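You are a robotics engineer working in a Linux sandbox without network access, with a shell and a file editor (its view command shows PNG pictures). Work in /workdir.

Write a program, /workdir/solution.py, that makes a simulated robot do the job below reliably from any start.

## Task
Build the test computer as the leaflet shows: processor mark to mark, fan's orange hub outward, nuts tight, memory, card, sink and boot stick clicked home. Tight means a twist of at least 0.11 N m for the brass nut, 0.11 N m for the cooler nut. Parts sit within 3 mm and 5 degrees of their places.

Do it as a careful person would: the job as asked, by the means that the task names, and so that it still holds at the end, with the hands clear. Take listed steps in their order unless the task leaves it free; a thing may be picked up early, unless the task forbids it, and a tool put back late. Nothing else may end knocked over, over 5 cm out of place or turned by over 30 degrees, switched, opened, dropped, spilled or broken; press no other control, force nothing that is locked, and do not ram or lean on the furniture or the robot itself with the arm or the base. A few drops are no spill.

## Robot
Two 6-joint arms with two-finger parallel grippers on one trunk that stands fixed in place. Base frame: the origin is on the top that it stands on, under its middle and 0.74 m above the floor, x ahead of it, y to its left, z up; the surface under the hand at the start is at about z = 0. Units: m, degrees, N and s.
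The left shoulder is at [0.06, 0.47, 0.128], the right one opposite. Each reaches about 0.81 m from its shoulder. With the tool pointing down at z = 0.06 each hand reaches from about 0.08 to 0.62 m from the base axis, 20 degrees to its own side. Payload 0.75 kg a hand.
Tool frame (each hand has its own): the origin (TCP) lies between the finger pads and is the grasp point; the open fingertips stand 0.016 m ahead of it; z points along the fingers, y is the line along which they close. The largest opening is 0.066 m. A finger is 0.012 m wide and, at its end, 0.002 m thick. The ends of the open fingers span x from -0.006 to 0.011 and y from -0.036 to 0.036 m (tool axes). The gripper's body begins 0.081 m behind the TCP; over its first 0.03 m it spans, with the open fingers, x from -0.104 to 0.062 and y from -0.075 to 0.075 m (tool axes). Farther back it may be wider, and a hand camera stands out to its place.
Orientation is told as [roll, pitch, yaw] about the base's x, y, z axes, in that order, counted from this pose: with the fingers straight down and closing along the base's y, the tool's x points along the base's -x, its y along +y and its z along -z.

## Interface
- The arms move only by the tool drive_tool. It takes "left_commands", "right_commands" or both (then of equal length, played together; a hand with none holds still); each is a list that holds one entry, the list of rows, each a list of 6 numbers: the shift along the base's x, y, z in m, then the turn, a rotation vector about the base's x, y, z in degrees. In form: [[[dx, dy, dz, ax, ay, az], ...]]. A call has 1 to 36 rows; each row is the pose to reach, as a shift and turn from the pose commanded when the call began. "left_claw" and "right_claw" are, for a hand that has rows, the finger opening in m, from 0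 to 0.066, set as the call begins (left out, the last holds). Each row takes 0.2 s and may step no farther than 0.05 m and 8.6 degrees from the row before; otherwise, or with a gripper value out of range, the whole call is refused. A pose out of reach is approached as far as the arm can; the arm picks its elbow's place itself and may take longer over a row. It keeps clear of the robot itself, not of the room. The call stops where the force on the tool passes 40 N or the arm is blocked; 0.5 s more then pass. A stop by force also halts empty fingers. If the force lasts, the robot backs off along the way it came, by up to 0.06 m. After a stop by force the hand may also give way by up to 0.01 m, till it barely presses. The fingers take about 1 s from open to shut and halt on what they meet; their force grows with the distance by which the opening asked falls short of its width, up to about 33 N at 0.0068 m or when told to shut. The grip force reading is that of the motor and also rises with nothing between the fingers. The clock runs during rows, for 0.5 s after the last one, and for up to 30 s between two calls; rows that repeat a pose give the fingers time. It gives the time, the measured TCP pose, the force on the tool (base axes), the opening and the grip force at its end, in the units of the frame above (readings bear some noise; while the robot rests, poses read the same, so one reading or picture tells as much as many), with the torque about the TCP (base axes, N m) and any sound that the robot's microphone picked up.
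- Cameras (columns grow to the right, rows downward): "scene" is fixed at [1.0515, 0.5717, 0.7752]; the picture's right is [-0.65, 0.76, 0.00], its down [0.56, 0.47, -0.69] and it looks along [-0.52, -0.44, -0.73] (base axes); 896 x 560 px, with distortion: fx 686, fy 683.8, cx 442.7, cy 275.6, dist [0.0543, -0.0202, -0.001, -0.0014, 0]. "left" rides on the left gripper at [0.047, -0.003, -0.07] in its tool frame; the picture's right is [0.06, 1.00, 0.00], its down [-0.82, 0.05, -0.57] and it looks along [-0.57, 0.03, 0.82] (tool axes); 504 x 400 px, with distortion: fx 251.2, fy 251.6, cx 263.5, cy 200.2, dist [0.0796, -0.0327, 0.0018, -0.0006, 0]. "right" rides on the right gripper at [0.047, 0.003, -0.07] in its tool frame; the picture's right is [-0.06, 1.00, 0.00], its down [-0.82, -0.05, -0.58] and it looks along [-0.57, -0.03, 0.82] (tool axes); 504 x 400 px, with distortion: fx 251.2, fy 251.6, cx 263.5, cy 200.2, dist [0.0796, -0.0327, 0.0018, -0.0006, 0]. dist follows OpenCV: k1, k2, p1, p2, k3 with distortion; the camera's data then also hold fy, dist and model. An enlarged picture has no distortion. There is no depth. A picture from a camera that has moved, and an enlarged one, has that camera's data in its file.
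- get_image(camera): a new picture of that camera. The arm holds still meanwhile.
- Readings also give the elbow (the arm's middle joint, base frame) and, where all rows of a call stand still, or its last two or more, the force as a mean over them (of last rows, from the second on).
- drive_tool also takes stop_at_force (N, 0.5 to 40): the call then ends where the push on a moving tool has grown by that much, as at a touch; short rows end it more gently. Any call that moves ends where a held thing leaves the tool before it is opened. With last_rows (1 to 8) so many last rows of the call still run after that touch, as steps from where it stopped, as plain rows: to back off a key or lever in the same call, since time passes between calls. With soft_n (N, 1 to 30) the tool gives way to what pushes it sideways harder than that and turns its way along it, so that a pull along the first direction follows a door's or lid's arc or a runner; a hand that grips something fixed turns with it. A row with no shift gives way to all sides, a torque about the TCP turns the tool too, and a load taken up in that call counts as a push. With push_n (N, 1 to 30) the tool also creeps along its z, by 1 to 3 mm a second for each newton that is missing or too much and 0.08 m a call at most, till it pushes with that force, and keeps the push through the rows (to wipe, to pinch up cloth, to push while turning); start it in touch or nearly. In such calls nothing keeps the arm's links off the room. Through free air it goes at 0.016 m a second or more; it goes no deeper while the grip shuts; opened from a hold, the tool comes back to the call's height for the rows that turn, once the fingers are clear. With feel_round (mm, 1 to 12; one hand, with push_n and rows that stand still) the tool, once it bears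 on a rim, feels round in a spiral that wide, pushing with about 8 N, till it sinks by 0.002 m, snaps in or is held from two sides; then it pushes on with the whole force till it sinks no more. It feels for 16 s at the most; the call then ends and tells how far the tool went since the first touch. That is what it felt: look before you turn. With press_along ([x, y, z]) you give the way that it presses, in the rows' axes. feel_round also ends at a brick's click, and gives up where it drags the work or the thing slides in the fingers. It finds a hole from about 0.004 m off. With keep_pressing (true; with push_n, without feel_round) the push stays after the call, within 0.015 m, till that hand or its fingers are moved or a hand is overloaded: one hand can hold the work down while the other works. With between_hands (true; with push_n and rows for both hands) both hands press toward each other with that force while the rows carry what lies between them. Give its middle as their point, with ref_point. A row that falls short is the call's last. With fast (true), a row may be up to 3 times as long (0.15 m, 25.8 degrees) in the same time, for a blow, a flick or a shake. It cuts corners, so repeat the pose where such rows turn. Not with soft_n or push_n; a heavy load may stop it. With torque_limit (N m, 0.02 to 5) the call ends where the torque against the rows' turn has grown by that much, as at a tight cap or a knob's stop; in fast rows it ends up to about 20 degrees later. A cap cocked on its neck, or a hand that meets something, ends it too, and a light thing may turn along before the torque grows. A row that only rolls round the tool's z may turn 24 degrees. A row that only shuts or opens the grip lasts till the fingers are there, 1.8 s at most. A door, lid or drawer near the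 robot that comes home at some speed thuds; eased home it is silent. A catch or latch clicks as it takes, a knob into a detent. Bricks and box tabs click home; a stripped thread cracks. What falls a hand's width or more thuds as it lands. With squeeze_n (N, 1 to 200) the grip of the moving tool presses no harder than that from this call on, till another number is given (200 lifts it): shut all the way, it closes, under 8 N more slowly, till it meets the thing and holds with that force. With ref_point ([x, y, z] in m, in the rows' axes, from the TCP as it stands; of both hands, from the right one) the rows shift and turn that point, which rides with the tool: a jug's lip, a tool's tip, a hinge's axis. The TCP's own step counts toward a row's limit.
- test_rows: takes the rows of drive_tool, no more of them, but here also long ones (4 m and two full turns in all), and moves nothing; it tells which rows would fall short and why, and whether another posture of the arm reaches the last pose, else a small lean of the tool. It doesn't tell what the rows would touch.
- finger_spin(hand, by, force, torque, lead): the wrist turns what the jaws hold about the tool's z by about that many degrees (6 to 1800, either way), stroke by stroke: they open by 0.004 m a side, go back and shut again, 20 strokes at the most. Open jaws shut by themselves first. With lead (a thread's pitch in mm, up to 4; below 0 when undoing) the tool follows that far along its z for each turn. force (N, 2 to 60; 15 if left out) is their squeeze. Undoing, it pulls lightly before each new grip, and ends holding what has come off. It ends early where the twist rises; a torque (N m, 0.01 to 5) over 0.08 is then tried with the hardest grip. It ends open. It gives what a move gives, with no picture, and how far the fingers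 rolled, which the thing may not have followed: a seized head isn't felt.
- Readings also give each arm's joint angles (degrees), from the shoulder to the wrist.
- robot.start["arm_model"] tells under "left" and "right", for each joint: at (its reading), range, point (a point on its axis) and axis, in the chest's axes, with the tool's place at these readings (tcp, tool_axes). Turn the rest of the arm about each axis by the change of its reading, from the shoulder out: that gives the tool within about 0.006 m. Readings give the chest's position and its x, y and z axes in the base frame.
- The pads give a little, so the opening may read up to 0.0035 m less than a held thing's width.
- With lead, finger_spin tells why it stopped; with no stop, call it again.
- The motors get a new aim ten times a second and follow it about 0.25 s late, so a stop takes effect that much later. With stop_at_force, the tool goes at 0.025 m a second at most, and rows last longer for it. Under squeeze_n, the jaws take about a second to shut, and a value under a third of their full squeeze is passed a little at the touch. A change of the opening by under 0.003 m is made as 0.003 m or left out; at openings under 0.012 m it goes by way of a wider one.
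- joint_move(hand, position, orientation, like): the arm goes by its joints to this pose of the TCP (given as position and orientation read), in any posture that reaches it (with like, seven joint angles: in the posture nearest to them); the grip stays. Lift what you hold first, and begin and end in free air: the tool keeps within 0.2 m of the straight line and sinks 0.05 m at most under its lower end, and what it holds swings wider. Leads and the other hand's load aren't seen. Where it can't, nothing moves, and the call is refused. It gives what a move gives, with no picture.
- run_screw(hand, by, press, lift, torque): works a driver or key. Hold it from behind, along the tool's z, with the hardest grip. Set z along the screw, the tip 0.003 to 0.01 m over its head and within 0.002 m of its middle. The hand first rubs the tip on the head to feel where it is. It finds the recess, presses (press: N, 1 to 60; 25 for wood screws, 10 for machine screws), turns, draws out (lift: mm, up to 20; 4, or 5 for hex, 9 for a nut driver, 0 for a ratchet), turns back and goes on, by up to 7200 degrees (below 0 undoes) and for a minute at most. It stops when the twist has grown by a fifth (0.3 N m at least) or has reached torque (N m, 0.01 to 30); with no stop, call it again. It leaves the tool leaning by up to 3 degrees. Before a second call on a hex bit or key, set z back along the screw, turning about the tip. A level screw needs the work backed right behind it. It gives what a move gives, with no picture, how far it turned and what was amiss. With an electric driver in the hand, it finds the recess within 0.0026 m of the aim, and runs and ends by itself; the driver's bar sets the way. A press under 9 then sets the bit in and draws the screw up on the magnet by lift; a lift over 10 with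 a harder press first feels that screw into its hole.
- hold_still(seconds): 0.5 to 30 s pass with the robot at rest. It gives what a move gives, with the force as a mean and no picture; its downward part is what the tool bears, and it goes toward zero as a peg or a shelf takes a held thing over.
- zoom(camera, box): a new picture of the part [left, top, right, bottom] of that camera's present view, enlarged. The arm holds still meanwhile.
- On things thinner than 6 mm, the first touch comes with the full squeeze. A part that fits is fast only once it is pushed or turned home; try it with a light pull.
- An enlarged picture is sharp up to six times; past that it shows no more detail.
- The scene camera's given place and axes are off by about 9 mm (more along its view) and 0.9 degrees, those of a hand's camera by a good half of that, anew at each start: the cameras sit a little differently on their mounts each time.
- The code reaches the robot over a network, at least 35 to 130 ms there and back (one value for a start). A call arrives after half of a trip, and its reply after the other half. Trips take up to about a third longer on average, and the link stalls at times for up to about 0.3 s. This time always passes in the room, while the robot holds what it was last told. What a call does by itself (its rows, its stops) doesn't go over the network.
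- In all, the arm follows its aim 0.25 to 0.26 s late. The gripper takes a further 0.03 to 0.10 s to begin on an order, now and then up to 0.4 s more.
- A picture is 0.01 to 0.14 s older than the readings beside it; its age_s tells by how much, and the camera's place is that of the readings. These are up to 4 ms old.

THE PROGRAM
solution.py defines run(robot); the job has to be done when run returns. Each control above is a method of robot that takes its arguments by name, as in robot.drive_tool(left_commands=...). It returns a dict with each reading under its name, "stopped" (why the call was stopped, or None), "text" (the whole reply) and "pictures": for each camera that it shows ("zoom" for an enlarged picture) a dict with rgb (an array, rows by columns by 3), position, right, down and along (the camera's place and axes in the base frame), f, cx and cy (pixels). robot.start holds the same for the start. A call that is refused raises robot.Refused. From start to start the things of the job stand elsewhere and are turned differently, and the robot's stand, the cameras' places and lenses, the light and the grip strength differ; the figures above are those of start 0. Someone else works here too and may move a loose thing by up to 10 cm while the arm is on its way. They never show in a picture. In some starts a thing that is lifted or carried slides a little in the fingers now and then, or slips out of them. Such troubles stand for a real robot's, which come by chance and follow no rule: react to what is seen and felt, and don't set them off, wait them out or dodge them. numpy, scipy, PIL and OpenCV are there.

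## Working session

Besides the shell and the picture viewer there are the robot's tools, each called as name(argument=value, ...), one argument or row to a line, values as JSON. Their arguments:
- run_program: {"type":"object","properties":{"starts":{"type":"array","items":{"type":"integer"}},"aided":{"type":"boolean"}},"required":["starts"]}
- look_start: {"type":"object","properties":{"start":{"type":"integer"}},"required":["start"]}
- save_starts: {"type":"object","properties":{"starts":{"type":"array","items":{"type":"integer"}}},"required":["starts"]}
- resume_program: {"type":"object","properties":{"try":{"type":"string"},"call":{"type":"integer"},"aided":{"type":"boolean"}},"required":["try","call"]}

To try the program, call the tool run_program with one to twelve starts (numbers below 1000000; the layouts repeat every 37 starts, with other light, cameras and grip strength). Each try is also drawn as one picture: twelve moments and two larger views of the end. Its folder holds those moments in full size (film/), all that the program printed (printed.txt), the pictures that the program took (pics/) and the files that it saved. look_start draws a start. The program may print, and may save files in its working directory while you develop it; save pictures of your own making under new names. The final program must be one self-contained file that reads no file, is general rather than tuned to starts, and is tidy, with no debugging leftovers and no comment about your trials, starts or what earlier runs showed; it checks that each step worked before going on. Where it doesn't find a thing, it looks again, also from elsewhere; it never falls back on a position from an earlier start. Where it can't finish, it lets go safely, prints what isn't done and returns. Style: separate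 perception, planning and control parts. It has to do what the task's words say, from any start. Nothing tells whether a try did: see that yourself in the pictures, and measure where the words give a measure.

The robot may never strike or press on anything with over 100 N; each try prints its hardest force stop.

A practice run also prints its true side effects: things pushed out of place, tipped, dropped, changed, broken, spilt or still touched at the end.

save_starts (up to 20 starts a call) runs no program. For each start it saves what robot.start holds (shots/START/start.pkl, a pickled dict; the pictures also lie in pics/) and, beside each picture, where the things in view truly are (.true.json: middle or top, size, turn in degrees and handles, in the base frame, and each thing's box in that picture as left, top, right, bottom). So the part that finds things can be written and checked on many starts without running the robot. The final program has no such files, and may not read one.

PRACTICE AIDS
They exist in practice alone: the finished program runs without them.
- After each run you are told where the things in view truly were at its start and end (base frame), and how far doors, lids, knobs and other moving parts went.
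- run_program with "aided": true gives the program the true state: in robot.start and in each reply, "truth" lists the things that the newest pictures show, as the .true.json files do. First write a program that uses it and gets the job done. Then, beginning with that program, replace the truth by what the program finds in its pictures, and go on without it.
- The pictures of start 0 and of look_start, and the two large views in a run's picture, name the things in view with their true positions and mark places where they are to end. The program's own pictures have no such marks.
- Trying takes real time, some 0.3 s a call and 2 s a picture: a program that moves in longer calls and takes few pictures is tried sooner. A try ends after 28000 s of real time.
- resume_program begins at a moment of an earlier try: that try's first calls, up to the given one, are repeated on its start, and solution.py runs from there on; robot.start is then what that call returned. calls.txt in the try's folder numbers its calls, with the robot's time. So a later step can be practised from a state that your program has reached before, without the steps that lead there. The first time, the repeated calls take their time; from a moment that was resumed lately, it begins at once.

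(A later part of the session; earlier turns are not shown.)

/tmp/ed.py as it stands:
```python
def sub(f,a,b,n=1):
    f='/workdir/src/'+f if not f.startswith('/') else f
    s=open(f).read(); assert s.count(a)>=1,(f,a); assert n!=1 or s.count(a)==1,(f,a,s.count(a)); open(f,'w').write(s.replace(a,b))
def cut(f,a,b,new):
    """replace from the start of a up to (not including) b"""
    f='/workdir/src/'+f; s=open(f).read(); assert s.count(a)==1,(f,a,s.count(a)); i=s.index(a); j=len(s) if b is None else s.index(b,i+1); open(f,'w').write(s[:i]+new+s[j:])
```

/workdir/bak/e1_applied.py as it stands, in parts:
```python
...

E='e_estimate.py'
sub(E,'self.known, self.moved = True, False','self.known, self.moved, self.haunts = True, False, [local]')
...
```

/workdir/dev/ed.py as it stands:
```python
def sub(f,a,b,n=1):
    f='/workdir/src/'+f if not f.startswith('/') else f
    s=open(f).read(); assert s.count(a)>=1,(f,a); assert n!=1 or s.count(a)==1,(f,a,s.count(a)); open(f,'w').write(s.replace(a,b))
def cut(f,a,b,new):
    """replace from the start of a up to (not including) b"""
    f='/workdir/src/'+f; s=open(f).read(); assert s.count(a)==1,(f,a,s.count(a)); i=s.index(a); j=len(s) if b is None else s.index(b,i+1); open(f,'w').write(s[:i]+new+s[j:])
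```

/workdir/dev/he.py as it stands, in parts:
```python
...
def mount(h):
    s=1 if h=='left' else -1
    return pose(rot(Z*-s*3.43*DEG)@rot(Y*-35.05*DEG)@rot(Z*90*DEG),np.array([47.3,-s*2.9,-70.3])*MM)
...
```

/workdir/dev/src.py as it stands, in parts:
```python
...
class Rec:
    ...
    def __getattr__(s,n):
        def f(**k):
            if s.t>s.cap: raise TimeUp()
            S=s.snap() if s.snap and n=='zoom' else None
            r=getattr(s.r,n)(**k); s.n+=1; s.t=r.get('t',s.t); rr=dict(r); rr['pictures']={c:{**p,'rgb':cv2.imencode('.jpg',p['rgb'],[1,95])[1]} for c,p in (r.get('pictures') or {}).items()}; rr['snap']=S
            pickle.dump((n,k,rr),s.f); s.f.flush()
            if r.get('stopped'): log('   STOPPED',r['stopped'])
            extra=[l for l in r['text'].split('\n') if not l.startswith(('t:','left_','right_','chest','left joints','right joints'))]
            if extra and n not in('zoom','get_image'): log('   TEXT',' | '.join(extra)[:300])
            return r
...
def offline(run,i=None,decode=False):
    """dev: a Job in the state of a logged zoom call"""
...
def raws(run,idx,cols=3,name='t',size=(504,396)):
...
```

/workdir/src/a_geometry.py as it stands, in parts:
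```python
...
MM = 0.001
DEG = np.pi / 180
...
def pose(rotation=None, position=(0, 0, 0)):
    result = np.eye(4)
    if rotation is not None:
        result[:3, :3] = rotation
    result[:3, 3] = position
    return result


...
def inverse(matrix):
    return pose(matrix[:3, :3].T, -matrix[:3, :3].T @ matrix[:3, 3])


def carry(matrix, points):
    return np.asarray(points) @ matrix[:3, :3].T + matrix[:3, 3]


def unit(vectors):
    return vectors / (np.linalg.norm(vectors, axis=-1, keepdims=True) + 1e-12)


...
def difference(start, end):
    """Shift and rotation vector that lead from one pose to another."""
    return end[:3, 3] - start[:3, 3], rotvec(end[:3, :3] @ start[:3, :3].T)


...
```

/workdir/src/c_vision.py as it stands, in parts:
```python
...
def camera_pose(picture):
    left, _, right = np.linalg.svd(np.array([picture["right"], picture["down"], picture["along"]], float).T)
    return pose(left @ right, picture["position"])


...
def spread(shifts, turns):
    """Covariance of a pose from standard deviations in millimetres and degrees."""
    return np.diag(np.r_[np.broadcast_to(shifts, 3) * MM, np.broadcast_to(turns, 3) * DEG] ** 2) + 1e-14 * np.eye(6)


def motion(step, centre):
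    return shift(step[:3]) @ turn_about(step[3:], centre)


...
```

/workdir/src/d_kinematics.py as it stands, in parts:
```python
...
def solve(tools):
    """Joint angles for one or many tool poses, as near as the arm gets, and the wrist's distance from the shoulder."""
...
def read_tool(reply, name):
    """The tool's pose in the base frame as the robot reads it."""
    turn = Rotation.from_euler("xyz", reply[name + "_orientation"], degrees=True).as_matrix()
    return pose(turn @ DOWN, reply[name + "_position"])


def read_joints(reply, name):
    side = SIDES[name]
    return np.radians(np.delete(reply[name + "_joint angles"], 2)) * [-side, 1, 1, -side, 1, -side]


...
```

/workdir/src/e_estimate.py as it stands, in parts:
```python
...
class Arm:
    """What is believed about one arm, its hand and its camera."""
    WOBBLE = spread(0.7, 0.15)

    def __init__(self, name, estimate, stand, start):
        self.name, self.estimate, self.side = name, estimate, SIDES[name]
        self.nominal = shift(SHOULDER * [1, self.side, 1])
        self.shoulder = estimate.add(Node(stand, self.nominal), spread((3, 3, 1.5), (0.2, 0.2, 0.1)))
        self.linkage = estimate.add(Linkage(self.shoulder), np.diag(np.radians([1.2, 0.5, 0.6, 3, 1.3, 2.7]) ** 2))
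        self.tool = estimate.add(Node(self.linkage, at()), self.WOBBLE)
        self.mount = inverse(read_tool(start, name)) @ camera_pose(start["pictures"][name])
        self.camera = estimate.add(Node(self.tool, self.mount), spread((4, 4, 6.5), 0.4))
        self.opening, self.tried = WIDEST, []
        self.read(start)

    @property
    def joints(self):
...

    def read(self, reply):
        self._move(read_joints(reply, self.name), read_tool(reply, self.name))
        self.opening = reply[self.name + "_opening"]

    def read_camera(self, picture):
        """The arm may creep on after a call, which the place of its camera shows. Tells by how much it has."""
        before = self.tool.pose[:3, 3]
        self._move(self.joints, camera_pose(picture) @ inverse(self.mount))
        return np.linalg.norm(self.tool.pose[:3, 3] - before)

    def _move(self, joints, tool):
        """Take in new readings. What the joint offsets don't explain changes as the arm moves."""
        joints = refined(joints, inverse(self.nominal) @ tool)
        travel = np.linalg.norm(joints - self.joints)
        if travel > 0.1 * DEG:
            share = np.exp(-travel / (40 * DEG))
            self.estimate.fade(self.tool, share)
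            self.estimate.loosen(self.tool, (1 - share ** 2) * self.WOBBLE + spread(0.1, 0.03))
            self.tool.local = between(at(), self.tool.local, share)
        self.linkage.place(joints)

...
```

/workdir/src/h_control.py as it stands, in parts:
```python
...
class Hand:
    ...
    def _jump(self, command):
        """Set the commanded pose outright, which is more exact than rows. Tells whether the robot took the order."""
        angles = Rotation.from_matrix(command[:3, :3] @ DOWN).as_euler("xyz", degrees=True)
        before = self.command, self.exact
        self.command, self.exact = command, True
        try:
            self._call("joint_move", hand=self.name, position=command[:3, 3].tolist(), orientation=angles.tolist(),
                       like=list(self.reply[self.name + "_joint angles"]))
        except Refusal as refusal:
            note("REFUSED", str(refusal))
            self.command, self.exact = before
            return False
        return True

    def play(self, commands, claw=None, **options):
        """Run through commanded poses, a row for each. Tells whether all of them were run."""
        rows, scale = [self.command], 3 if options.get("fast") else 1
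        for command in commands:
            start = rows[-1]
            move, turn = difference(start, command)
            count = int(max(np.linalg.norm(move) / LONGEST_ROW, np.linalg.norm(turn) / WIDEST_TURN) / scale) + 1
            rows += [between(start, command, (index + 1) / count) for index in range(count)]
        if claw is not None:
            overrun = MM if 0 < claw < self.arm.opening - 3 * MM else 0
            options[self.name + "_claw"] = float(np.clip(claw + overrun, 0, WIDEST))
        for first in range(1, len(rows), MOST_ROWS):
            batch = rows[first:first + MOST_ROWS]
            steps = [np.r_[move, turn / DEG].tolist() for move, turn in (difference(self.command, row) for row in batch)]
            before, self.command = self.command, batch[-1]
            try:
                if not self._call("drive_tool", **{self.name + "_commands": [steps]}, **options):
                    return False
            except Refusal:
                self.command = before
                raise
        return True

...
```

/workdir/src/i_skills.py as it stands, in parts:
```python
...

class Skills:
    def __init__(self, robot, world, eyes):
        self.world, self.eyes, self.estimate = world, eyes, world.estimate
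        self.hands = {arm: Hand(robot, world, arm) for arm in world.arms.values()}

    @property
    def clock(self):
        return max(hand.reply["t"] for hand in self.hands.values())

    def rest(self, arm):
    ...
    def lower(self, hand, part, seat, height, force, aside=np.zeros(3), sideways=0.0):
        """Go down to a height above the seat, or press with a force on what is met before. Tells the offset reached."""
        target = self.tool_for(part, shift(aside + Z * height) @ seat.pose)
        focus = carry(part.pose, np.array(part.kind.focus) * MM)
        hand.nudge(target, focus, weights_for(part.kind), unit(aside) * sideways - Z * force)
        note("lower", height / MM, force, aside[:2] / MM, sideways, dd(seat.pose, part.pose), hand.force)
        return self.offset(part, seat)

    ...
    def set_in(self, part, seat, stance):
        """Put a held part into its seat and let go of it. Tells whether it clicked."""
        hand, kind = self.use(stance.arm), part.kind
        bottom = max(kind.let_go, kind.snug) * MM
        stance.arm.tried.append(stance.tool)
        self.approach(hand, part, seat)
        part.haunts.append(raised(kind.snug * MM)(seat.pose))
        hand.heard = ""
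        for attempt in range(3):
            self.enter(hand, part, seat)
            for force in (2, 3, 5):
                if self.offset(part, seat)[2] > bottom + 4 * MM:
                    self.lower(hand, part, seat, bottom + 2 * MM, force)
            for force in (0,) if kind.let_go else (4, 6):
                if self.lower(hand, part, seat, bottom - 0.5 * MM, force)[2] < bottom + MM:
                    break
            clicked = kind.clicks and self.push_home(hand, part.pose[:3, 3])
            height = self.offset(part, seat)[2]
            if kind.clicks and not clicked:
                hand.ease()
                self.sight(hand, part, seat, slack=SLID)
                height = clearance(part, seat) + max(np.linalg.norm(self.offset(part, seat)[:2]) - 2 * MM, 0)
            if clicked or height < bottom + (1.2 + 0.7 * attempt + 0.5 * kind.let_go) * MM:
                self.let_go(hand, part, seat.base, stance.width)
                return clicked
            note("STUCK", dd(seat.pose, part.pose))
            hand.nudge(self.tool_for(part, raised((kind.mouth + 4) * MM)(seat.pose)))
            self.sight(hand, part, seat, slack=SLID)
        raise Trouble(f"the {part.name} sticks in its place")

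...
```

```bash
cd /workdir; cat > /tmp/a.py <<'E'
from src import *
from scipy.optimize import least_squares
U=np.repeat([MM,DEG],3); ALL=[]
for run in ('017_start191','017_start192','016_start155','016_start150','016_start148'):
    L,J,w=offline(run); P=[]; ln=None; k0=0
    for i,(n,k,r) in enumerate(L):
        if 'right_position' in r: last=r; ln=n; k0=0; lk=k
        if n=='zoom':
            if k['camera']!='scene': h=k['camera']; P.append((h,read_tool(last,h),camera_pose(r['pictures']['zoom']),ln,k0,i,h+'_commands' in lk or lk.get('hand')==h))
            k0+=1
    def res(x):
        G=motion(x[12:]*U,np.zeros(3)); M={h:w.arms[h].mount@motion(x[6*j:6*j+6]*U,np.zeros(3)) for j,h in enumerate(SIDES)}
        return np.concatenate([np.r_[difference(G@p[1],p[2]@inverse(M[p[0]]))]/U*[1,1,1,5,5,5] for p in P])
    f=least_squares(res,np.zeros(18),loss='cauchy',f_scale=.2); R=res(f.x).reshape(-1,6)*[1,1,1,.2,.2,.2]
    print(run,'G',f.x[12:],'mad',np.median(abs(R),0), L[0][2].get('chest position'),L[0][2].get('chest axes'), L[200][2].get('chest position'))
    ALL+=[(p[3],p[4],p[6],np.linalg.norm(r[:3]),r[2]) for p,r in zip(P,R)]
for ln in ('drive_tool','joint_move'):
    for k0 in (0,1,2):
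        v=np.array([a[3:] for a in ALL if a[0]==ln and min(a[1],2)==k0 and a[2]])
        if len(v): print(ln,k0,len(v),np.percentile(v[:,0],[50,75,90,97,100]),'z',np.percentile(v[:,1],[3,50,97]))
print(L[0][2].keys())
E
./py /tmp/a.py
```

```text
017_start191 G [-0.2  -0.9   0.1  -0.14 -0.01  0.01] mad [0.14 0.18 0.17 0.04 0.03 0.03] [-0.0, -0.0001, 0.1279] [[1.0, -0.0002, 0.0], [0.0002, 1.0, 0.0], [0.0, 0.0, 1.0]] [-0.0, -0.0001, 0.1279]
017_start192 G [ 0.15 -0.66  0.8   0.04  0.01  0.05] mad [0.2  0.14 0.17 0.03 0.02 0.03] [-0.0001, -0.0001, 0.128] [[1.0, 0.0, 0.0], [0.0, 1.0, 0.0], [0.0, 0.0, 1.0]] [-0.0001, -0.0001, 0.128]
016_start155 G [ 0.82 -0.1   0.63 -0.12 -0.05 -0.05] mad [0.18 0.3  0.28 0.03 0.03 0.03] [0.0, 0.0, 0.128] [[1.0, -0.0002, 0.0], [0.0002, 1.0, 0.0], [0.0, 0.0, 1.0]] [0.0, 0.0, 0.128]
016_start150 G [ 0.21  0.74  0.98  0.03  0.08 -0.04] mad [0.22 0.15 0.2  0.03 0.03 0.04] [-0.0001, -0.0, 0.128] [[1.0, -0.0002, 0.0], [0.0002, 1.0, 0.0], [0.0, 0.0, 1.0]] [-0.0001, -0.0, 0.128]
016_start148 G [ 0.33 -0.79  0.22  0.01 -0.05  0.04] mad [0.35 0.24 0.22 0.03 0.04 0.03] [0.0, -0.0001, 0.128] [[1.0, -0.0002, 0.0], [0.0002, 1.0, 0.0], [0.0, 0.0, 1.0]] [0.0, -0.0001, 0.128]
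drive_tool 0 487 [0.46 0.74 1.01 1.35 2.28] z [-0.77 -0.03  0.72]
drive_tool 1 241 [0.6  0.97 1.27 1.97 3.69] z [-1.14  0.02  1.19]
drive_tool 2 101 [1.45 1.78 2.61 3.27 3.93] z [-1.27  0.58  1.38]
joint_move 0 155 [0.36 0.55 0.86 1.18 2.7 ] z [-0.6  -0.02  0.81]
joint_move 1 70 [0.39 0.73 1.2  1.81 4.25] z [-0.4   0.02  1.6 ]
joint_move 2 3 [0.84 2.87 4.09 4.66 4.9 ] z [0.2  0.28 4.19]
dict_keys(['stopped', 'text', 't', 'left_position', 'left_orientation', 'left_force', 'left_torque', 'left_opening', 'left_grip_force', 'left_joint angles', 'left_elbow', 'right_position', 'right_orientation', 'right_force', 'right_torque', 'right_opening', 'right_grip_force', 'right_joint angles', 'right_elbow', 'chest position', 'chest axes', 'pictures', 'arm_model'])
```

```bash
cd /workdir
cat > /tmp/e.py <<'E'
from ed import *
sub('e_estimate.py','''    WOBBLE = spread(0.7, 0.15)
''','''    WOBBLE, CREEP = spread(0.7, 0.15), spread(0.35, 0.06)
''')
sub('e_estimate.py','''        self.opening, self.tried = WIDEST, []
        self.read(start)
''','''        self.opening, self.tried = WIDEST, []
        self.first_reading, self.skew, self.skew_doubt = read_tool(start, name), np.zeros(6), spread(0.6, 0.1)
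        self.read(start)
''')
cut('e_estimate.py','    def read(self, reply):','    def _move(self, joints, tool):','''    def read(self, reply):
        self.reading, self.fresh = read_tool(reply, self.name), True
        self._move(read_joints(reply, self.name), self.reading)
        self.opening = reply[self.name + "_opening"]

    def read_camera(self, picture):
        """The arm may creep on after a call, which the place of its camera shows. Tells by how much it has.
        That place is told with a steady skew in the base's axes, which is learnt from the first picture after each reading."""
        before, tool = self.tool.pose[:3, 3], camera_pose(picture) @ inverse(self.mount)
        rows = np.eye(6) - np.kron(np.eye(2), tool[:3, :3] @ self.first_reading[:3, :3].T)
        if self.fresh:
            miss, cross = np.r_[difference(self.reading, tool)] - rows @ self.skew, self.skew_doubt @ rows.T
            outlying = max(miss @ np.linalg.solve(rows @ cross + self.CREEP, miss) / 4, 1)
            gain = cross @ np.linalg.inv(rows @ cross + outlying * self.CREEP)
            self.skew, self.skew_doubt, self.fresh = self.skew + gain @ miss, self.skew_doubt - gain @ cross.T, False
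        self._move(self.joints, motion(-rows @ self.skew, tool[:3, 3]) @ tool)
        return np.linalg.norm(self.tool.pose[:3, 3] - before)

''')
sub('i_skills.py','''            for force in (0,) if kind.let_go else (4, 6):
                if self.lower(hand, part, seat, bottom - 0.5 * MM, force)[2] < bottom + MM:
''','''            for force in (0,) if kind.let_go else (4, 6):
                if self.lower(hand, part, seat, bottom - 0.5 * MM, force, held_end(hand, part), 2)[2] < bottom + MM:
''')
sub('i_skills.py','''class Skills:
''','''def held_end(hand, part):
    """A short shift toward the end by which a long part is held. It takes the far end off the rim of its slot."""
    way = (carry(hand.tool, PAD) - part.middle) * [1, 1, 0]
    return 1.5 * MM * unit(way) * (part.kind.clicks and np.linalg.norm(way) > 0.025)


class Skills:
''')
E
./py /tmp/e.py; grep -n -A4 "^def unit\|^def motion\|^def difference" src/a_geometry.py
cat > /tmp/a.py <<'E'
from src import *
for run in ('017_start191','017_start192','016_start155','016_start150','016_start148'):
    L,J,w=offline(run); out={h:[] for h in SIDES}
    for i,(n,k,r) in enumerate(L[1:],1):
        if 'right_position' in r:
            for a in w.arms.values(): a.read(r)
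        if n=='zoom' and k['camera']!='scene':
            a=w.arms[k['camera']]; f=a.fresh; c=a.read_camera(r['pictures']['zoom'])
            if f: out[a.name].append(c/MM)
    for h,v in out.items(): print(run,h,len(v),np.percentile(v,[50,75,90,100]),'first',np.round(v[:8],1),w.arms[h].skew/np.repeat([MM,DEG],3))
E
./py /tmp/a.py
```

```text
60:def unit(vectors):
61-    return vectors / (np.linalg.norm(vectors, axis=-1, keepdims=True) + 1e-12)
62-
63-
64-def yaw_of(matrix):
--
72:def difference(start, end):
73-    """Shift and rotation vector that lead from one pose to another."""
74-    return end[:3, 3] - start[:3, 3], rotvec(end[:3, :3] @ start[:3, :3].T)
75-
76-
017_start191 left 27 [0.32 0.39 0.6  1.43] first [0.1 0.3 0.5 0.1 0.3 0.2 0.7 0.2] [-0.77 -0.07  0.2  -0.15 -0.03  0.  ]
017_start191 right 67 [0.29 0.37 0.61 1.38] first [0.3 0.3 0.1 0.7 1.4 0.6 0.1 0.2] [-0.28 -0.61  0.43 -0.18 -0.03 -0.  ]
017_start192 left 30 [0.36 0.45 0.61 0.91] first [0.2 0.3 0.3 0.7 0.3 0.1 0.3 0.1] [-0.46 -0.75  0.11  0.06  0.04  0.04]
017_start192 right 73 [0.35 0.5  0.79 1.69] first [0.1 0.2 0.3 0.7 0.4 0.7 0.3 0.3] [ 0.22 -0.39  0.57  0.05  0.01  0.08]
016_start155 left 74 [0.48 0.6  0.8  1.35] first [0.5 0.5 0.3 0.5 0.5 0.5 0.3 0.1] [ 0.93 -0.8   0.28 -0.1  -0.05 -0.07]
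016_start155 right 81 [0.41 0.55 0.64 1.37] first [0.4 0.2 0.6 0.8 0.3 0.4 0.6 0.1] [ 0.79  0.32  0.76 -0.11 -0.03 -0.05]
016_start150 left 92 [0.45 0.63 0.88 2.07] first [0.6 0.3 0.3 0.3 0.3 0.3 0.5 0.7] [ 0.5   0.4   0.07  0.01  0.11 -0.  ]
016_start150 right 52 [0.3  0.42 0.59 1.53] first [0.1 0.3 0.4 0.3 0.3 0.3 0.6 0.2] [-0.15  0.51  0.54  0.01  0.08 -0.01]
016_start148 left 65 [0.44 0.57 0.75 2.53] first [0.4 0.1 0.4 0.9 0.4 0.2 0.2 0.4] [-0.42 -0.78  0.35  0.02 -0.05 -0.  ]
016_start148 right 101 [0.3  0.42 0.5  2.19] first [0.3 0.4 0.5 0.4 0.2 0.1 0.3 0.1] [ 0.45 -0.29  0.66  0.03 -0.06 -0.04]
```

```bash
cd /workdir; ./lg 017_start201 | awk '/===== 9/,0' | cut -c1-150 | head -40; ./lg 017_start201 | head -30 | cut -c1-400; grep -n SURVEY runs/017_start201/log.txt | cut -c1-900
```

```text
[350 468] ===== 9 cooler nut
[350 468] ROUTE cooler nut [('l', 2, 15), ('l', 4, 15), ('r', 2, 15), ('r', 1, 15)] False
cooler nut: the cooler nut isn't where it was
[356 477] TROUBLE Missing("the cooler nut isn't where it was") 
[412 853] TIME UP
time up
[412 853] RSS 366 cpu 389.38
[37 46] SURVEY [('brass nut', array([145.3, 296. , 4. , 0. , -0. , -0.8])), ('brass nut', array([150. , 453.7, -0.4, 0.1, 0. , -1.5])), ('brass nut', array([145.4, 221.9,
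[57 66] frame [-28. 13.1 0. 0. -0. 0.3]
[57 66] ===== 0 main board
[57 66] ROUTE main board [('r', 2, 15), ('r', 2, 15)] False
[67 87] grip main board 44.2 44.5 33.0
[70 88] taken [-0.3 -0.43 -9.4 ] 44.2 [-1.1 -0.2 0.8 0.5 0.2 0. ]
[82 98] enter 0 0.57
[90 104] REVIEW main board [T, T] True 0.0 -0.1 [ 0.5 1.2 -0.9 -0.2 0.3 -0.3]
[90 104] ===== 1 brass nut on the board
[90 104] ROUTE brass nut [('l', 3, 22), ('l', 4, 22), ('r', 1, 8), ('r', 1, 8)] False
[100 124] grip brass nut 14.7 15.7 32.7
[103 126] taken [ 1.3 0.28 -3.9 ] 14.7 [ 0.6 -0. 0.3 0.3 0. -0.2]
[112 136] ROUTE brass nut [('r', 1, 8), ('r', 1, 8)] False
[122 152] grip brass nut 14.7 15.7 33.0
[124 153] taken [ 0.4 0.09 -3.5 ] 14.7 [-1.3 -0.1 1.7 -0. -0.3 -0. ]
[133 162] enter 0 0.47
[142 169] REVIEW brass nut [T, T] True 4.2 4.72 [-0.1 -0.2 4.7 -0.7 -0.4 -1.6]
[142 169] ===== 2 brass nut on the board
[142 169] ROUTE brass nut [('l', 3, 30), ('l', 4, 30)] False
[152 187] grip brass nut 14.7 15.7 33.0
[155 188] taken [ 1.59 -1.22 -4.3 ] 14.7 [ 0.2 -0. -0.8 0.2 1.2 -0.4]
[168 206] enter 0 1.29
[178 214] REVIEW brass nut [T, T] True 4.2 4.1 [ 0. 0.1 4.1 0.7 -0.1 1.1]
[178 214] STROKE left 75.0 22.53
[198 254] NUT 3.33 [ 0.1 -0.2 3.4 -0. -0. 67.5]
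[212 283] NUT 2.45 [ 0.1 -0.2 2.5 -0. -0. 67.5]
[225 312] NUT 1.58 [ 0.1 -0.1 1.7 -0. -0. 67.5]
[238 341] NUT 0.7 [ 0.1 -0. 0.8 -0.1 -0. 67.6]
[251 373] NUT -0.17 [ 0.1 -0. 0.1 0. 0. 67.4]
[254 378] TWIST True 0.1 23.7 [-0.01 -0.01 0.02 0.1 0.09 0.09]
60:[37 46] SURVEY [('brass nut', array([145.3, 296. ,   4. ,   0. ,  -0. ,  -0.8])), ('brass nut', array([150. , 453.7,  -0.4,   0.1,   0. ,  -1.5])), ('brass nut', array([145.4, 221.9,   4. ,   0.1,   0.1,   2. ])), ('cooler nut', array([145.1, 332.9,   3.9,   0.1,   0.1,  -6. ])), ('cooler nut', array([149.3, 343.1,  16.6,   0.2,  -0.1,   0.1])), ('chipset sink', array([ 90.2, 299.8,   3.9,  -0.3,  -0.3,  -0. ]))]
```

```bash
cd /workdir; sed -n 125,210p src/f_eyes.py; sed -n 25,60p runs/017_start201/log.txt | grep -v crept | cut -c1-130 | sed 's/  */ /g'
```

```text
    def guesses(self, clues, part, near, reach, fallen):
        """Poses that a view suggests for a part within reach of a point. Fallen parts may lie any way."""
        kind, spacing = part.kind, np.clip(part.kind.size / 3.5, 3.5 * MM, 12 * MM)
        spots = np.array(list(product(*map(np.arange, BENCH_LOW, BENCH_HIGH, [spacing] * 2))))
        spots = spots[np.linalg.norm(spots - near[:2], axis=1) < reach]
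        attitudes = [axes for axes in kind.attitudes if fallen or not kind.stands or axes[2, 2] > 0.99]
        relief = Relief(self.world.bodies([part]), BENCH_LOW, BENCH_HIGH)
        found = likely_places(clues, relief, part.shape, attitudes, TILTS if fallen else TILTS[:1], spots, 10 if fallen else 6)
        across, up = 0.7 * spacing / MM, max(0.5 * spacing / MM, 2.5) if fallen else 1
        doubt = spread((across, across, up), (8, 8, 10) if fallen else (1, 1, 10))
        haunts = part.haunts + [place for last in part.haunts[-1:] for place in landings(relief, part.shape, last)]
        return found + [place for place in haunts if np.linalg.norm(place[:2, 3] - near[:2]) < reach + kind.size], doubt

    def spot(self, camera, view, parts, near, reach, fallen=False, ruled_out=()):
        """Look in a view for parts whose places aren't known, but not at points that have been ruled out."""
        clues = parts and Clues(view, self.occluders(view, []))
        for part in parts:
            last = part.pose
            guesses, doubt = self.guesses(clues, part, near, reach, fallen)
            guesses = [place for place in guesses if all(
                np.linalg.norm(carry(place, part.kind.middle) - point) > 0.012 for point in ruled_out)]
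            if self.pick_out(camera, clues, part, guesses, doubt):
                part.known, part.moved = True, part.moved or np.abs(part.pose - last)[:3, 3].max() > 3 * MM
                clues.explain(part.body)
            else:
                part.local = last

    def sight_of(self, camera, part):
        """A picture of where a part seems to lie, with the camera's place put right by the things round it."""
        view = self.close_up(camera, part.shape, [part.pose], 0.045)
        self.measure(view, self.world.table, self.fixtures([part]))
        self.measure(view, self.world.frame, slack=JOSTLED)
        return Clues(view, self.occluders(view, [part]))

    def locate(self, part, sights):
        """Settle from several pictures how a part lies. Tells whether they bear it out."""
        guesses, doubt = [part.pose], TUMBLED + spread(40 * part.kind.size, 0)
        for sight in sights[:2]:
            guesses += self.guesses(sight, part, part.middle, 0.015 + 0.3 * part.kind.size, True)[0][:6]
        best = max((fit_in_all(sights, part.shape, place, doubt) for place in guesses),
                   key=lambda found: found.merit + 0.03 * found.place[2, 2])
        flipped = [best.place @ turn_about(axis * np.pi, part.kind.middle) for axis in (X, Y, Z)]
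        best = max([best] + [fit_in_all(sights, part.shape, place, doubt) for place in flipped if part.kind.size > 0.04],
                   key=lambda found: found.merit - 0.01 * (found is not best))
        place = part.kind.righted(best.place)
        note("locate", part.name, len(guesses), best.support, best.colours, best.witnesses, dd(at(), place))
        self.estimate.attach(part, self.world.table, place, restated(best.doubt + spread(0.7, 0.5), place[:3, :3].T, part.kind.middle))
        return best.support + 0.06 * np.clip(best.colours, 0, 1) > 0.52 and best.colours > -0.7 and best.witnesses >= 2

    def pick_out(self, camera, clues, part, guesses, doubt):
        """Fit a part at each guessed pose, and try the best fits in a picture of their own."""
        def put(place, share):
            self.estimate.attach(part, self.world.table, place, restated(doubt * share, place[:3, :3].T, part.kind.middle))

        fits, rivals = [], {other.shape for other in self.world.parts if other.kind.size == part.kind.size}
        for guess in guesses:
            put(guess, 1)
            found = self.match(clues.view, part, [part], 4 if part.kind.size > 0.1 else 2)
            place = found.change @ guess
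            colours = {shape: clues.score(shape, place[:3, :3], place[None, :3, 3])[0] for shape in rivals}
            note("guess", part.name, np.round(place[:3, 3] / MM), found.support, found.count, colours[part.shape], max(colours.values())) if found.support > 0.45 else None
            coloured = max(colours, key=colours.get) is part.shape and colours[part.shape] > (0.5 if found.count < 150 else -1)
            in_view = clues.view.inside(clues.view.project(carry(place, part.shape.corners))[0]).mean() > 0.7
            if found.count >= 10 and found.support > 0.52 and coloured and in_view:
                fits.append((found.support + 0.1 * colours[part.shape], place))
        for _, place in sorted(fits, key=lambda entry: -entry[0])[:3]:
            put(place, 0.2)
            if self.measure(self.close_up(camera, part.shape, [place], 0.015), part, [part], effort=2, least=0.52):
                return True
        return False

    def tell_apart(self, camera, part):
        """Turn a part into that one of its look-alike poses whose colours suit a picture. Tells whether the picture settles it."""
        view = self.close_up(camera, part.shape, [part.pose], 0.03)
        self.measure(view, part, slack=World.RESTING)
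        scores, count = Clues(view, self.occluders(view, [part])).contest(part.shape, [part.pose @ turn for turn in part.kind.twins])
        second, best = np.sort(scores)[-2:]
        note("twins", part.name, camera, scores, count)
        settled = count > 25 and best - second > 0.6 * count / len(scores) * 2
        if settled and scores.argmax():
            self.estimate.attach(part, part.parent, part.local @ part.kind.twins[scores.argmax()], 4 * World.RESTING)
        return settled
[23 19] #16 left brass nut: ok s=0.74 n=120 z=0.4 [-0.3 0.4 -0.1] [ 0. -0. -0.8]
[23 19] guess brass nut [145. 222. 4.] 0.78 15 2.35 2.35
[23 19] guess brass nut [150. 454. -0.] 0.84 27 2.35 2.35
[23 19] guess brass nut [145. 452. 8.] 0.8 28 2.2 2.2
[23 19] guess brass nut [ 86. 233. 17.] 0.48 18 0.91 0.91
[23 19] guess brass nut [142. 451. 12.] 0.79 27 2.15 2.15
[24 19] #17 left brass nut: ok s=0.76 n=165 z=0.5 [-0.4 -0. 0. ] [ 0.1 0. -1.5]
[24 19] guess brass nut [145. 222. 4.] 0.75 15 2.33 2.33
[24 19] guess brass nut [ 86. 233. 17.] 0.48 18 0.91 0.91
[24 19] guess brass nut [139. 226. 4.] 0.47 16 0.49 0.49
[25 19] #18 left brass nut: ok s=0.78 n=124 z=0.5 [ 0.1 0.1 -0. ] [0.1 0. 1.9]
[25 19] guess cooler nut [146. 332. 4.] 0.87 22 1.62 1.62
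[25 19] guess cooler nut [-49. 349. 108.] 0.46 45 -0.2 -0.2
[26 19] #19 left cooler nut: ok s=0.75 n=144 z=1.5 [-0.6 0.7 -0.1] [ 0. 0. -6.]
[26 19] guess cooler nut [-49. 349. 108.] 0.46 45 -0.2 -0.2
[29 29] #20 left fingers: ok s=0.77 n=143 z=0.3 [ 0. -0. -0.] [ 0. -0. 0.]
[29 29] #21 left trays: ok s=0.57 n=301 z=1.6 [-0.3 -1.2 -1.2] [-0. -0.1 -0.1]
[29 29] guess cooler nut [-53. 207. 4.] 0.47 22 1.14 1.14
[32 38] #22 right fingers: ok s=0.95 n=136 z=0.9 [ 0.1 0. -0.1] [-0.1 0. -0. ]
[32 38] #23 right trays: ok s=0.59 n=449 z=1.4 [-3.8 8.6 -1.6] [2.3 1.2 0.1]
[32 38] guess cooler nut [ 140. -412. 27.] 0.48 20 0.74 0.74
[32 38] guess cooler nut [ 134. -401. 27.] 0.46 20 0.47 0.47
[32 38] guess cooler nut [ 96. -413. 27.] 0.51 25 0.62 0.62
[34 42] #24 right fingers: ok s=0.92 n=136 z=0.5 [ 0. 0. -0.] [-0.1 -0. -0. ]
[34 42] #25 right trays: ok s=0.56 n=409 z=1.0 [ 1.3 -0.2 0.7] [ 0.1 -0.1 0.1]
[34 42] guess cooler nut [ 142. -400. 27.] 0.48 28 0.32 0.32
[34 42] guess cooler nut [ 110. -405. 27.] 0.45 27 0.47 0.47
[36 46] #26 scene trays: ok s=0.71 n=455 z=1.2 [-0. -0.1 0. ] [0. 0. 0.]
[36 46] guess cooler nut [-123. 218. 84.] 0.55 21 1.14 1.14
[36 46] guess cooler nut [-120. 220. 84.] 0.5 21 0.97 0.97
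[36 46] guess cooler nut [149. 343. 17.] 0.89 26 1.04 1.04
[37 46] #27 scene cooler nut: ok s=0.66 n=111 z=0.6 [ 0.1 0.4 -0.1] [ 0.1 -0.1 0.1]
[37 46] SURVEY [('brass nut', array([145.3, 296. , 4. , 0. , -0. , -0.8])), ('brass nut', array([150. , 453.7, -0.4, 0.1,
```

```bash
cd /workdir; awk '/===== 9/,0' runs/017_start201/log.txt | grep -v crept | cut -c1-110 | sed 's/  */ /g' | awk '/guess/{g++; if(g%4) next} {print}' | head -70; sed -n '/^class Relief/,$p' src/c_vision.py
```

```text
[350 468] ===== 9 cooler nut
[350 468] ROUTE cooler nut [('l', 2, 15), ('l', 4, 15), ('r', 2, 15), ('r', 1, 15)] False
[353 477] #162 left trays: ok s=0.86 n=243 z=1.6 [ 1. 0. -0.] [-0.1 -0.1 0.1]
[353 477] #163 left cooler nut: NO s=0.07 n=157 z=0.4 [ 0. -0.3 0.1] [ 0. -0. 0.]
[354 477] #164 left trays: ok s=0.86 n=242 z=0.3 [-0. 0. 0.] [ 0. -0. 0.]
[354 477] #165 left cooler nut: NO s=0.13 n=158 z=2.2 [ 2.3 -5.6 1.2] [ 5.2 0.8 -0.2]
[355 477] #166 scene trays: NO s=0.42 n=406 z=0.6 [-0.1 -0. -0.1] [-0. 0. 0.]
[355 477] #167 scene cooler nut: NO s=0.02 n=98 z=0.5 [ 0.3 -0.1 -0.1] [ 0. 0. -0.1]
[356 477] #168 scene trays: NO s=0.43 n=406 z=0.6 [-0.1 -0. -0.1] [-0. 0. 0.]
[356 477] #169 scene cooler nut: NO s=0.16 n=52 z=2.8 [-0.7 -7.6 2.7] [ 4. 0.2 -0.2]
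cooler nut: the cooler nut isn't where it was
[356 477] TROUBLE Missing("the cooler nut isn't where it was") 
[358 480] #170 scene frame: ok s=0.65 n=374 z=0.5 [ 0.1 -0.3 0.1] [-0. 0. 0.1]
[360 484] #171 scene trays: ok s=0.67 n=426 z=0.7 [-0. -0. 0.] [0. 0. 0.]
[363 493] #172 left trays: ok s=0.71 n=281 z=0.8 [0.3 0.2 0.2] [-0.1 0. 0. ]
[366 503] #173 left trays: ok s=0.74 n=241 z=1.4 [ 0.4 -0.6 0.3] [0.1 0. 0.1]
[369 512] #174 left trays: ok s=0.68 n=276 z=1.2 [-0. 0. 0.5] [0.1 0.1 0. ]
[372 518] #175 left trays: ok s=0.68 n=272 z=0.8 [ 0.1 -0.2 0.4] [0. 0. 0.]
[375 528] #176 left trays: ok s=0.72 n=288 z=0.5 [ 0.2 0.1 -0.2] [ 0. -0. -0.]
[375 528] guess cooler nut [ 48. 241. 12.] 0.54 9 1.07 1.07
[376 528] #177 left cooler nut: NO s=0.35 n=68 z=2.6 [ 0.1 -0.6 0.1] [ 0.3 -0.3 -11.4]
[378 541] #178 scene trays: ok s=0.68 n=430 z=0.8 [ 0. -0. 0.] [ 0. 0. -0.]
[378 541] guess cooler nut [-135. 222. 91.] 0.49 7 1.3 1.3
[379 541] #179 scene trays: ok s=0.69 n=448 z=0.8 [ 0. -0. 0.] [0. 0. 0.]
[379 541] guess cooler nut [ -82. -429. 18.] 0.45 9 0.91 0.91
[380 541] #180 scene cooler nut: NO s=0.29 n=43 z=0.6 [-0.3 0.4 -0.5] [ 0. 0.3 -0.4]
[381 541] #181 scene trays: ok s=0.74 n=562 z=0.7 [ 0. -0. 0.] [-0. -0. 0.]
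[384 629] #182 left trays: ok s=0.69 n=271 z=0.7 [0.3 0.3 0. ] [-0. 0. 0.]
[387 648] #183 left trays: ok s=0.68 n=313 z=1.0 [-0. -0.4 0.2] [ 0.1 0. -0. ]
[387 648] guess cooler nut [-37. 348. 9.] 0.47 9 1.92 1.92
[390 680] #184 left trays: ok s=0.69 n=294 z=1.1 [-0.1 -0.3 0.6] [-0. 0.1 0.1]
[393 702] #185 left trays: ok s=0.75 n=265 z=0.4 [ 0.3 -0. 0.1] [-0. -0. 0.]
[393 702] guess cooler nut [-30. 183. 8.] 0.51 8 1.32 1.32
[396 722] #186 left trays: ok s=0.72 n=289 z=1.0 [-0.2 -0.4 0.3] [0. 0.1 0.1]
[399 752] #187 left trays: ok s=0.65 n=284 z=1.4 [ 0.3 -0.3 -0.8] [ 0. -0. 0.]
[402 784] #188 left trays: ok s=0.66 n=410 z=1.2 [0.3 0.2 0.1] [ 0.2 -0. -0. ]
[405 798] #189 left trays: ok s=0.72 n=236 z=0.8 [0.2 0.3 0.3] [ 0.1 -0. 0.1]
[405 798] guess cooler nut [-80. 407. 11.] 0.55 9 0.97 0.97
[408 813] #190 left trays: ok s=0.56 n=256 z=1.1 [ 0.7 -0. -0. ] [ 0.1 -0.1 -0. ]
[410 813] #191 left cooler nut: NO s=0.30 n=108 z=2.6 [ 2.7 -1.1 -0.5] [ 0.8 -0.9 -0.5]
[412 853] TIME UP
time up
[412 853] RSS 366 cpu 389.38
class Relief:
    """The height of some bodies over the table."""
    CELL = 2 * MM

    def __init__(self, bodies, low, high):
        self.low = low
        self.heights = np.zeros(((high - low) / self.CELL).astype(int)[::-1] + 1, np.float32)
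        solids = [carry(place, solid.corners * MM) for shape, place in bodies for solid in shape.solids]
        for corners in sorted(solids, key=lambda corners: corners[:, 2].max()):
            plan = cv2.convexHull(np.round((corners[:, :2] - low) / self.CELL).astype(np.int32))
            cv2.fillConvexPoly(self.heights, plan, float(corners[:, 2].max()))

    def under(self, points):
        cells = np.clip(np.round((points[..., :2] - self.low) / self.CELL), 0, np.array(self.heights.shape[::-1]) - 1).astype(int)
        return self.heights[cells[..., 1], cells[..., 0]]


def resting(relief, shape, axes, spots, tilts):
    """How a shape comes to rest over each of some spots: for each tilt, its axes, its positions and whether they are uneven."""
    middle = (shape.low + shape.high) / 2
    points = np.concatenate([shape.patches[0], shape.skin[::len(shape.skin) // 60 + 1]]) - middle
    turned = [rot(tilt) @ axes for tilt in tilts]
    levels, uneven = [], []
    for each in turned:
        offsets = points @ each.T
        grounds = relief.under(spots[:, None] + 0.85 * offsets[:, :2])
        levels.append((grounds - offsets[:, 2]).max(axis=1))
        uneven.append(np.ptp(grounds, axis=1) > 2 * MM)
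    lowest = np.argmin(np.array(levels) + 0.004 * np.linalg.norm(tilts, axis=1)[:, None], axis=0)
    for index in np.unique(np.r_[0, lowest]):
        chosen = (lowest == index) | (index == 0)
        yield turned[index], np.c_[spots, levels[index]][chosen] - turned[index] @ middle, uneven[index][chosen]


def landings(relief, shape, place):
    """Where a shape may end that falls straight down: on the highest things under it, or past them."""
    points = carry(place, shape.skin)
    drops = np.maximum(points[:, 2] - relief.under(points), 0)
    steps = np.unique(np.round(np.percentile(drops, (0, 1, 8)) / (3 * MM)))
    return [shift(-Z * step * 3 * MM) @ place for step in steps[steps > 0]]


def likely_places(clues, relief, shape, attitudes, tilts, spots, count):
    """The poses that the clues bear out best, among those of a shape resting at some spots in some attitudes."""
    middle, size = (shape.low + shape.high) / 2, np.linalg.norm(shape.high - shape.low)
    spots = spots[clues.stirred(shape, np.c_[spots, relief.under(spots) + 0.25 * size], 0.5 * size)]
    found = []
    for attitude, first in product(attitudes, range(0, len(spots), 1000)):
        for axes, positions, uneven in resting(relief, shape, attitude, spots[first:first + 1000], tilts):
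            scores = clues.score(shape, axes, positions) - 0.4 * uneven - 9 * (positions[:, 2] > 0.15)
            found += [(scores[index], pose(axes, positions[index])) for index in np.argsort(-scores)[:20 * count]
                      if scores[index] > 0.4]
    found.sort(key=lambda entry: -entry[0])
    kept = []
    for _, place in found:
        if len(kept) == count:
            break
        if all(np.linalg.norm(carry(place, middle) - carry(other, middle)) > 0.3 * size
               or np.trace(place[:3, :3].T @ other[:3, :3]) < 2.6 for other in kept):
            kept.append(place)
    return kept
```

```bash
cd /workdir; cat > /tmp/a.py <<'E'
from src import *
raws('017_start201',[22,29,384,387,390,393,396,399,402],3)
E
./py /tmp/a.py; sed -n '/^class Clues/,/^class Relief/p' src/c_vision.py
```

```text
class Clues:
    """What a view shows beyond the bodies that are known to be in it."""
    STEP = 3

    def __init__(self, view, bodies):
        self.view, self.bodies, self._favours = view, bodies, {}
        self.tones = view.tones(1.0)[::self.STEP, ::self.STEP]
        size = self.tones.shape[:2]
        self.pixels = np.indices(size)[::-1].reshape(2, -1).T * float(self.STEP)
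        hits = cast(view, self.pixels, bodies)
        met = np.isfinite(hits.depth)
        misses = self.tones.reshape(-1, 3) - tone(hits.shaded())
        self.balance = np.median(misses[met], axis=0) if met.any() else np.zeros(3)
        model = np.c_[tone(hits.shaded()) + self.balance, np.full((len(met), 2), (0.4, 0.12))]
        surfaces = np.unique(hits.colour @ [1, 256, 65536] + 0.5 * (hits.normal[:, 2] > 0.7), return_inverse=True)[1]
        for surface in np.flatnonzero(np.bincount(surfaces) > 300):
            chosen = surfaces == surface
            usual = np.median(misses[chosen], axis=0)
            rest = misses[chosen] - usual
            model[chosen, :3] += usual - self.balance
            model[chosen, 3] = 0.05 + 1.5 * np.median(np.abs(rest.mean(axis=1)))
            model[chosen, 4] = 0.035 + 1.5 * np.median(rest.std(axis=1))
        model = model.reshape(*size, 5).astype(np.float32)
        shifted = (np.roll(model, way, (0, 1)) for way in ((0, 0), (1, 0), (-1, 0), (0, 1), (0, -1)))
        self.known = np.max([likeness(self.tones, each[..., :3], each[..., 3], each[..., 4]) for each in shifted], axis=0)
        self.known[~met.reshape(size)] = 4
        self.depth = hits.depth.reshape(size)

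    def explain(self, body):
        """Count one more body as known."""
        depth = cast(self.view, self.pixels, [body]).depth.reshape(self.depth.shape)
        self.known[depth < self.depth] = np.inf
        self.depth, self._favours = np.minimum(self.depth, depth), {}

    def suits(self, tones, colours):
        expected = tone(0.88 * np.asarray(colours))
        return likeness(tones, expected + self.balance, 0.33, 0.045 + 0.4 * expected.std(axis=-1))

    def favour(self, colour):
        """How much better each pixel suits a colour, with or without glare, than what is known to be there."""
        if colour not in self._favours:
            glaring = 0.25 * np.array(colour) + 200 if colour in SHINY else np.array(colour) + 35
            suits = np.maximum(self.suits(self.tones, colour), self.suits(self.tones, glaring) - 0.5)
            self._favours[colour] = np.clip(suits - self.known, -2.5, 2.5)
        return self._favours[colour]

    def _cells(self, pixels):
        column, row = np.moveaxis(np.round(np.clip(pixels, 0, self.view.size - self.STEP) / self.STEP).astype(int), -1, 0)
        return row, column

    def stirred(self, shape, points, width):
        """Whether something of a shape's colours shows within a width round each of some points."""
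        pixels, depth = self.view.project(points)
        favour = np.max([self.favour(colour) for colour in set(map(tuple, shape.colours))], axis=0)
        sums = cv2.integral((favour > 0.5).astype(np.uint8))
        reach = (0.5 * width * self.view.f / np.maximum(depth, 0.05))[:, None]
        (top, left), (bottom, right) = self._cells(pixels - reach), self._cells(pixels + reach)
        shown = sums[bottom, right] - sums[top, right] - sums[bottom, left] + sums[top, left]
        return (depth > NEAR) & (shown > 0.12 * (2 * reach[:, 0] / self.STEP) ** 2)

    def contest(self, shape, places):
        """How well each of some poses of a shape suits the view, summed over the pixels where their colours differ."""
        hits = [cast(self.view, self.pixels, [(shape, place)]) for place in places]
        colours = np.array([hit.colour for hit in hits])
        telling = np.all([hit.depth < self.depth.ravel() for hit in hits], axis=0) & (np.ptp(colours, axis=0).max(axis=1) > 50)
        suits = self.suits(self.tones.reshape(-1, 3)[telling], colours[:, telling])
        return np.clip(suits - suits.mean(axis=0), -1, 1).sum(axis=1), telling.sum()

    def score(self, shape, axes, positions):
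        """How well the view bears out a shape with these axes at each of some positions, and nothing like it round it."""
        points, normals, owners = shape.patches
        facing = np.maximum(unit(self.view.pose[:3, 3] - positions) @ (normals @ axes.T).T, 0)
        shown = facing.max(axis=0) > 0.1
        pixels, depth = self.view.project(positions[:, None] + points[shown] @ axes.T)
        cells = self._cells(pixels)
        weights = facing[:, shown] * (self.view.inside(pixels) & (depth > NEAR) & (depth < self.depth[cells] + 4 * MM))
        colours, which = np.unique(shape.colours[owners[shown]], axis=0, return_inverse=True)
        favours = np.array([self.favour(tuple(colour)) for colour in colours])
        scores = (favours[(which.ravel(), *cells)] * weights).sum(axis=1) / np.sqrt(weights.sum(axis=1) * facing.sum(axis=1) + 1e-6)
        good = np.flatnonzero(scores > 0.2)
        if len(good):
            ways = np.array([rot(Z * turn)[0, :2] for turn in np.arange(0, 360, 22.5) * DEG])
            rim = np.take_along_axis(pixels[good], (pixels[good] @ ways.T).argmax(axis=1)[..., None], axis=1)
            ring = rim + ways * (2 * self.STEP + 0.08 * np.ptp(rim, axis=1).max(axis=1))[:, None, None]
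            scores[good] -= np.maximum(favours.max(axis=0)[self._cells(ring)], 0).mean(axis=1) * np.minimum(scores[good] / 2, 1)
        return scores


class Relief:
```

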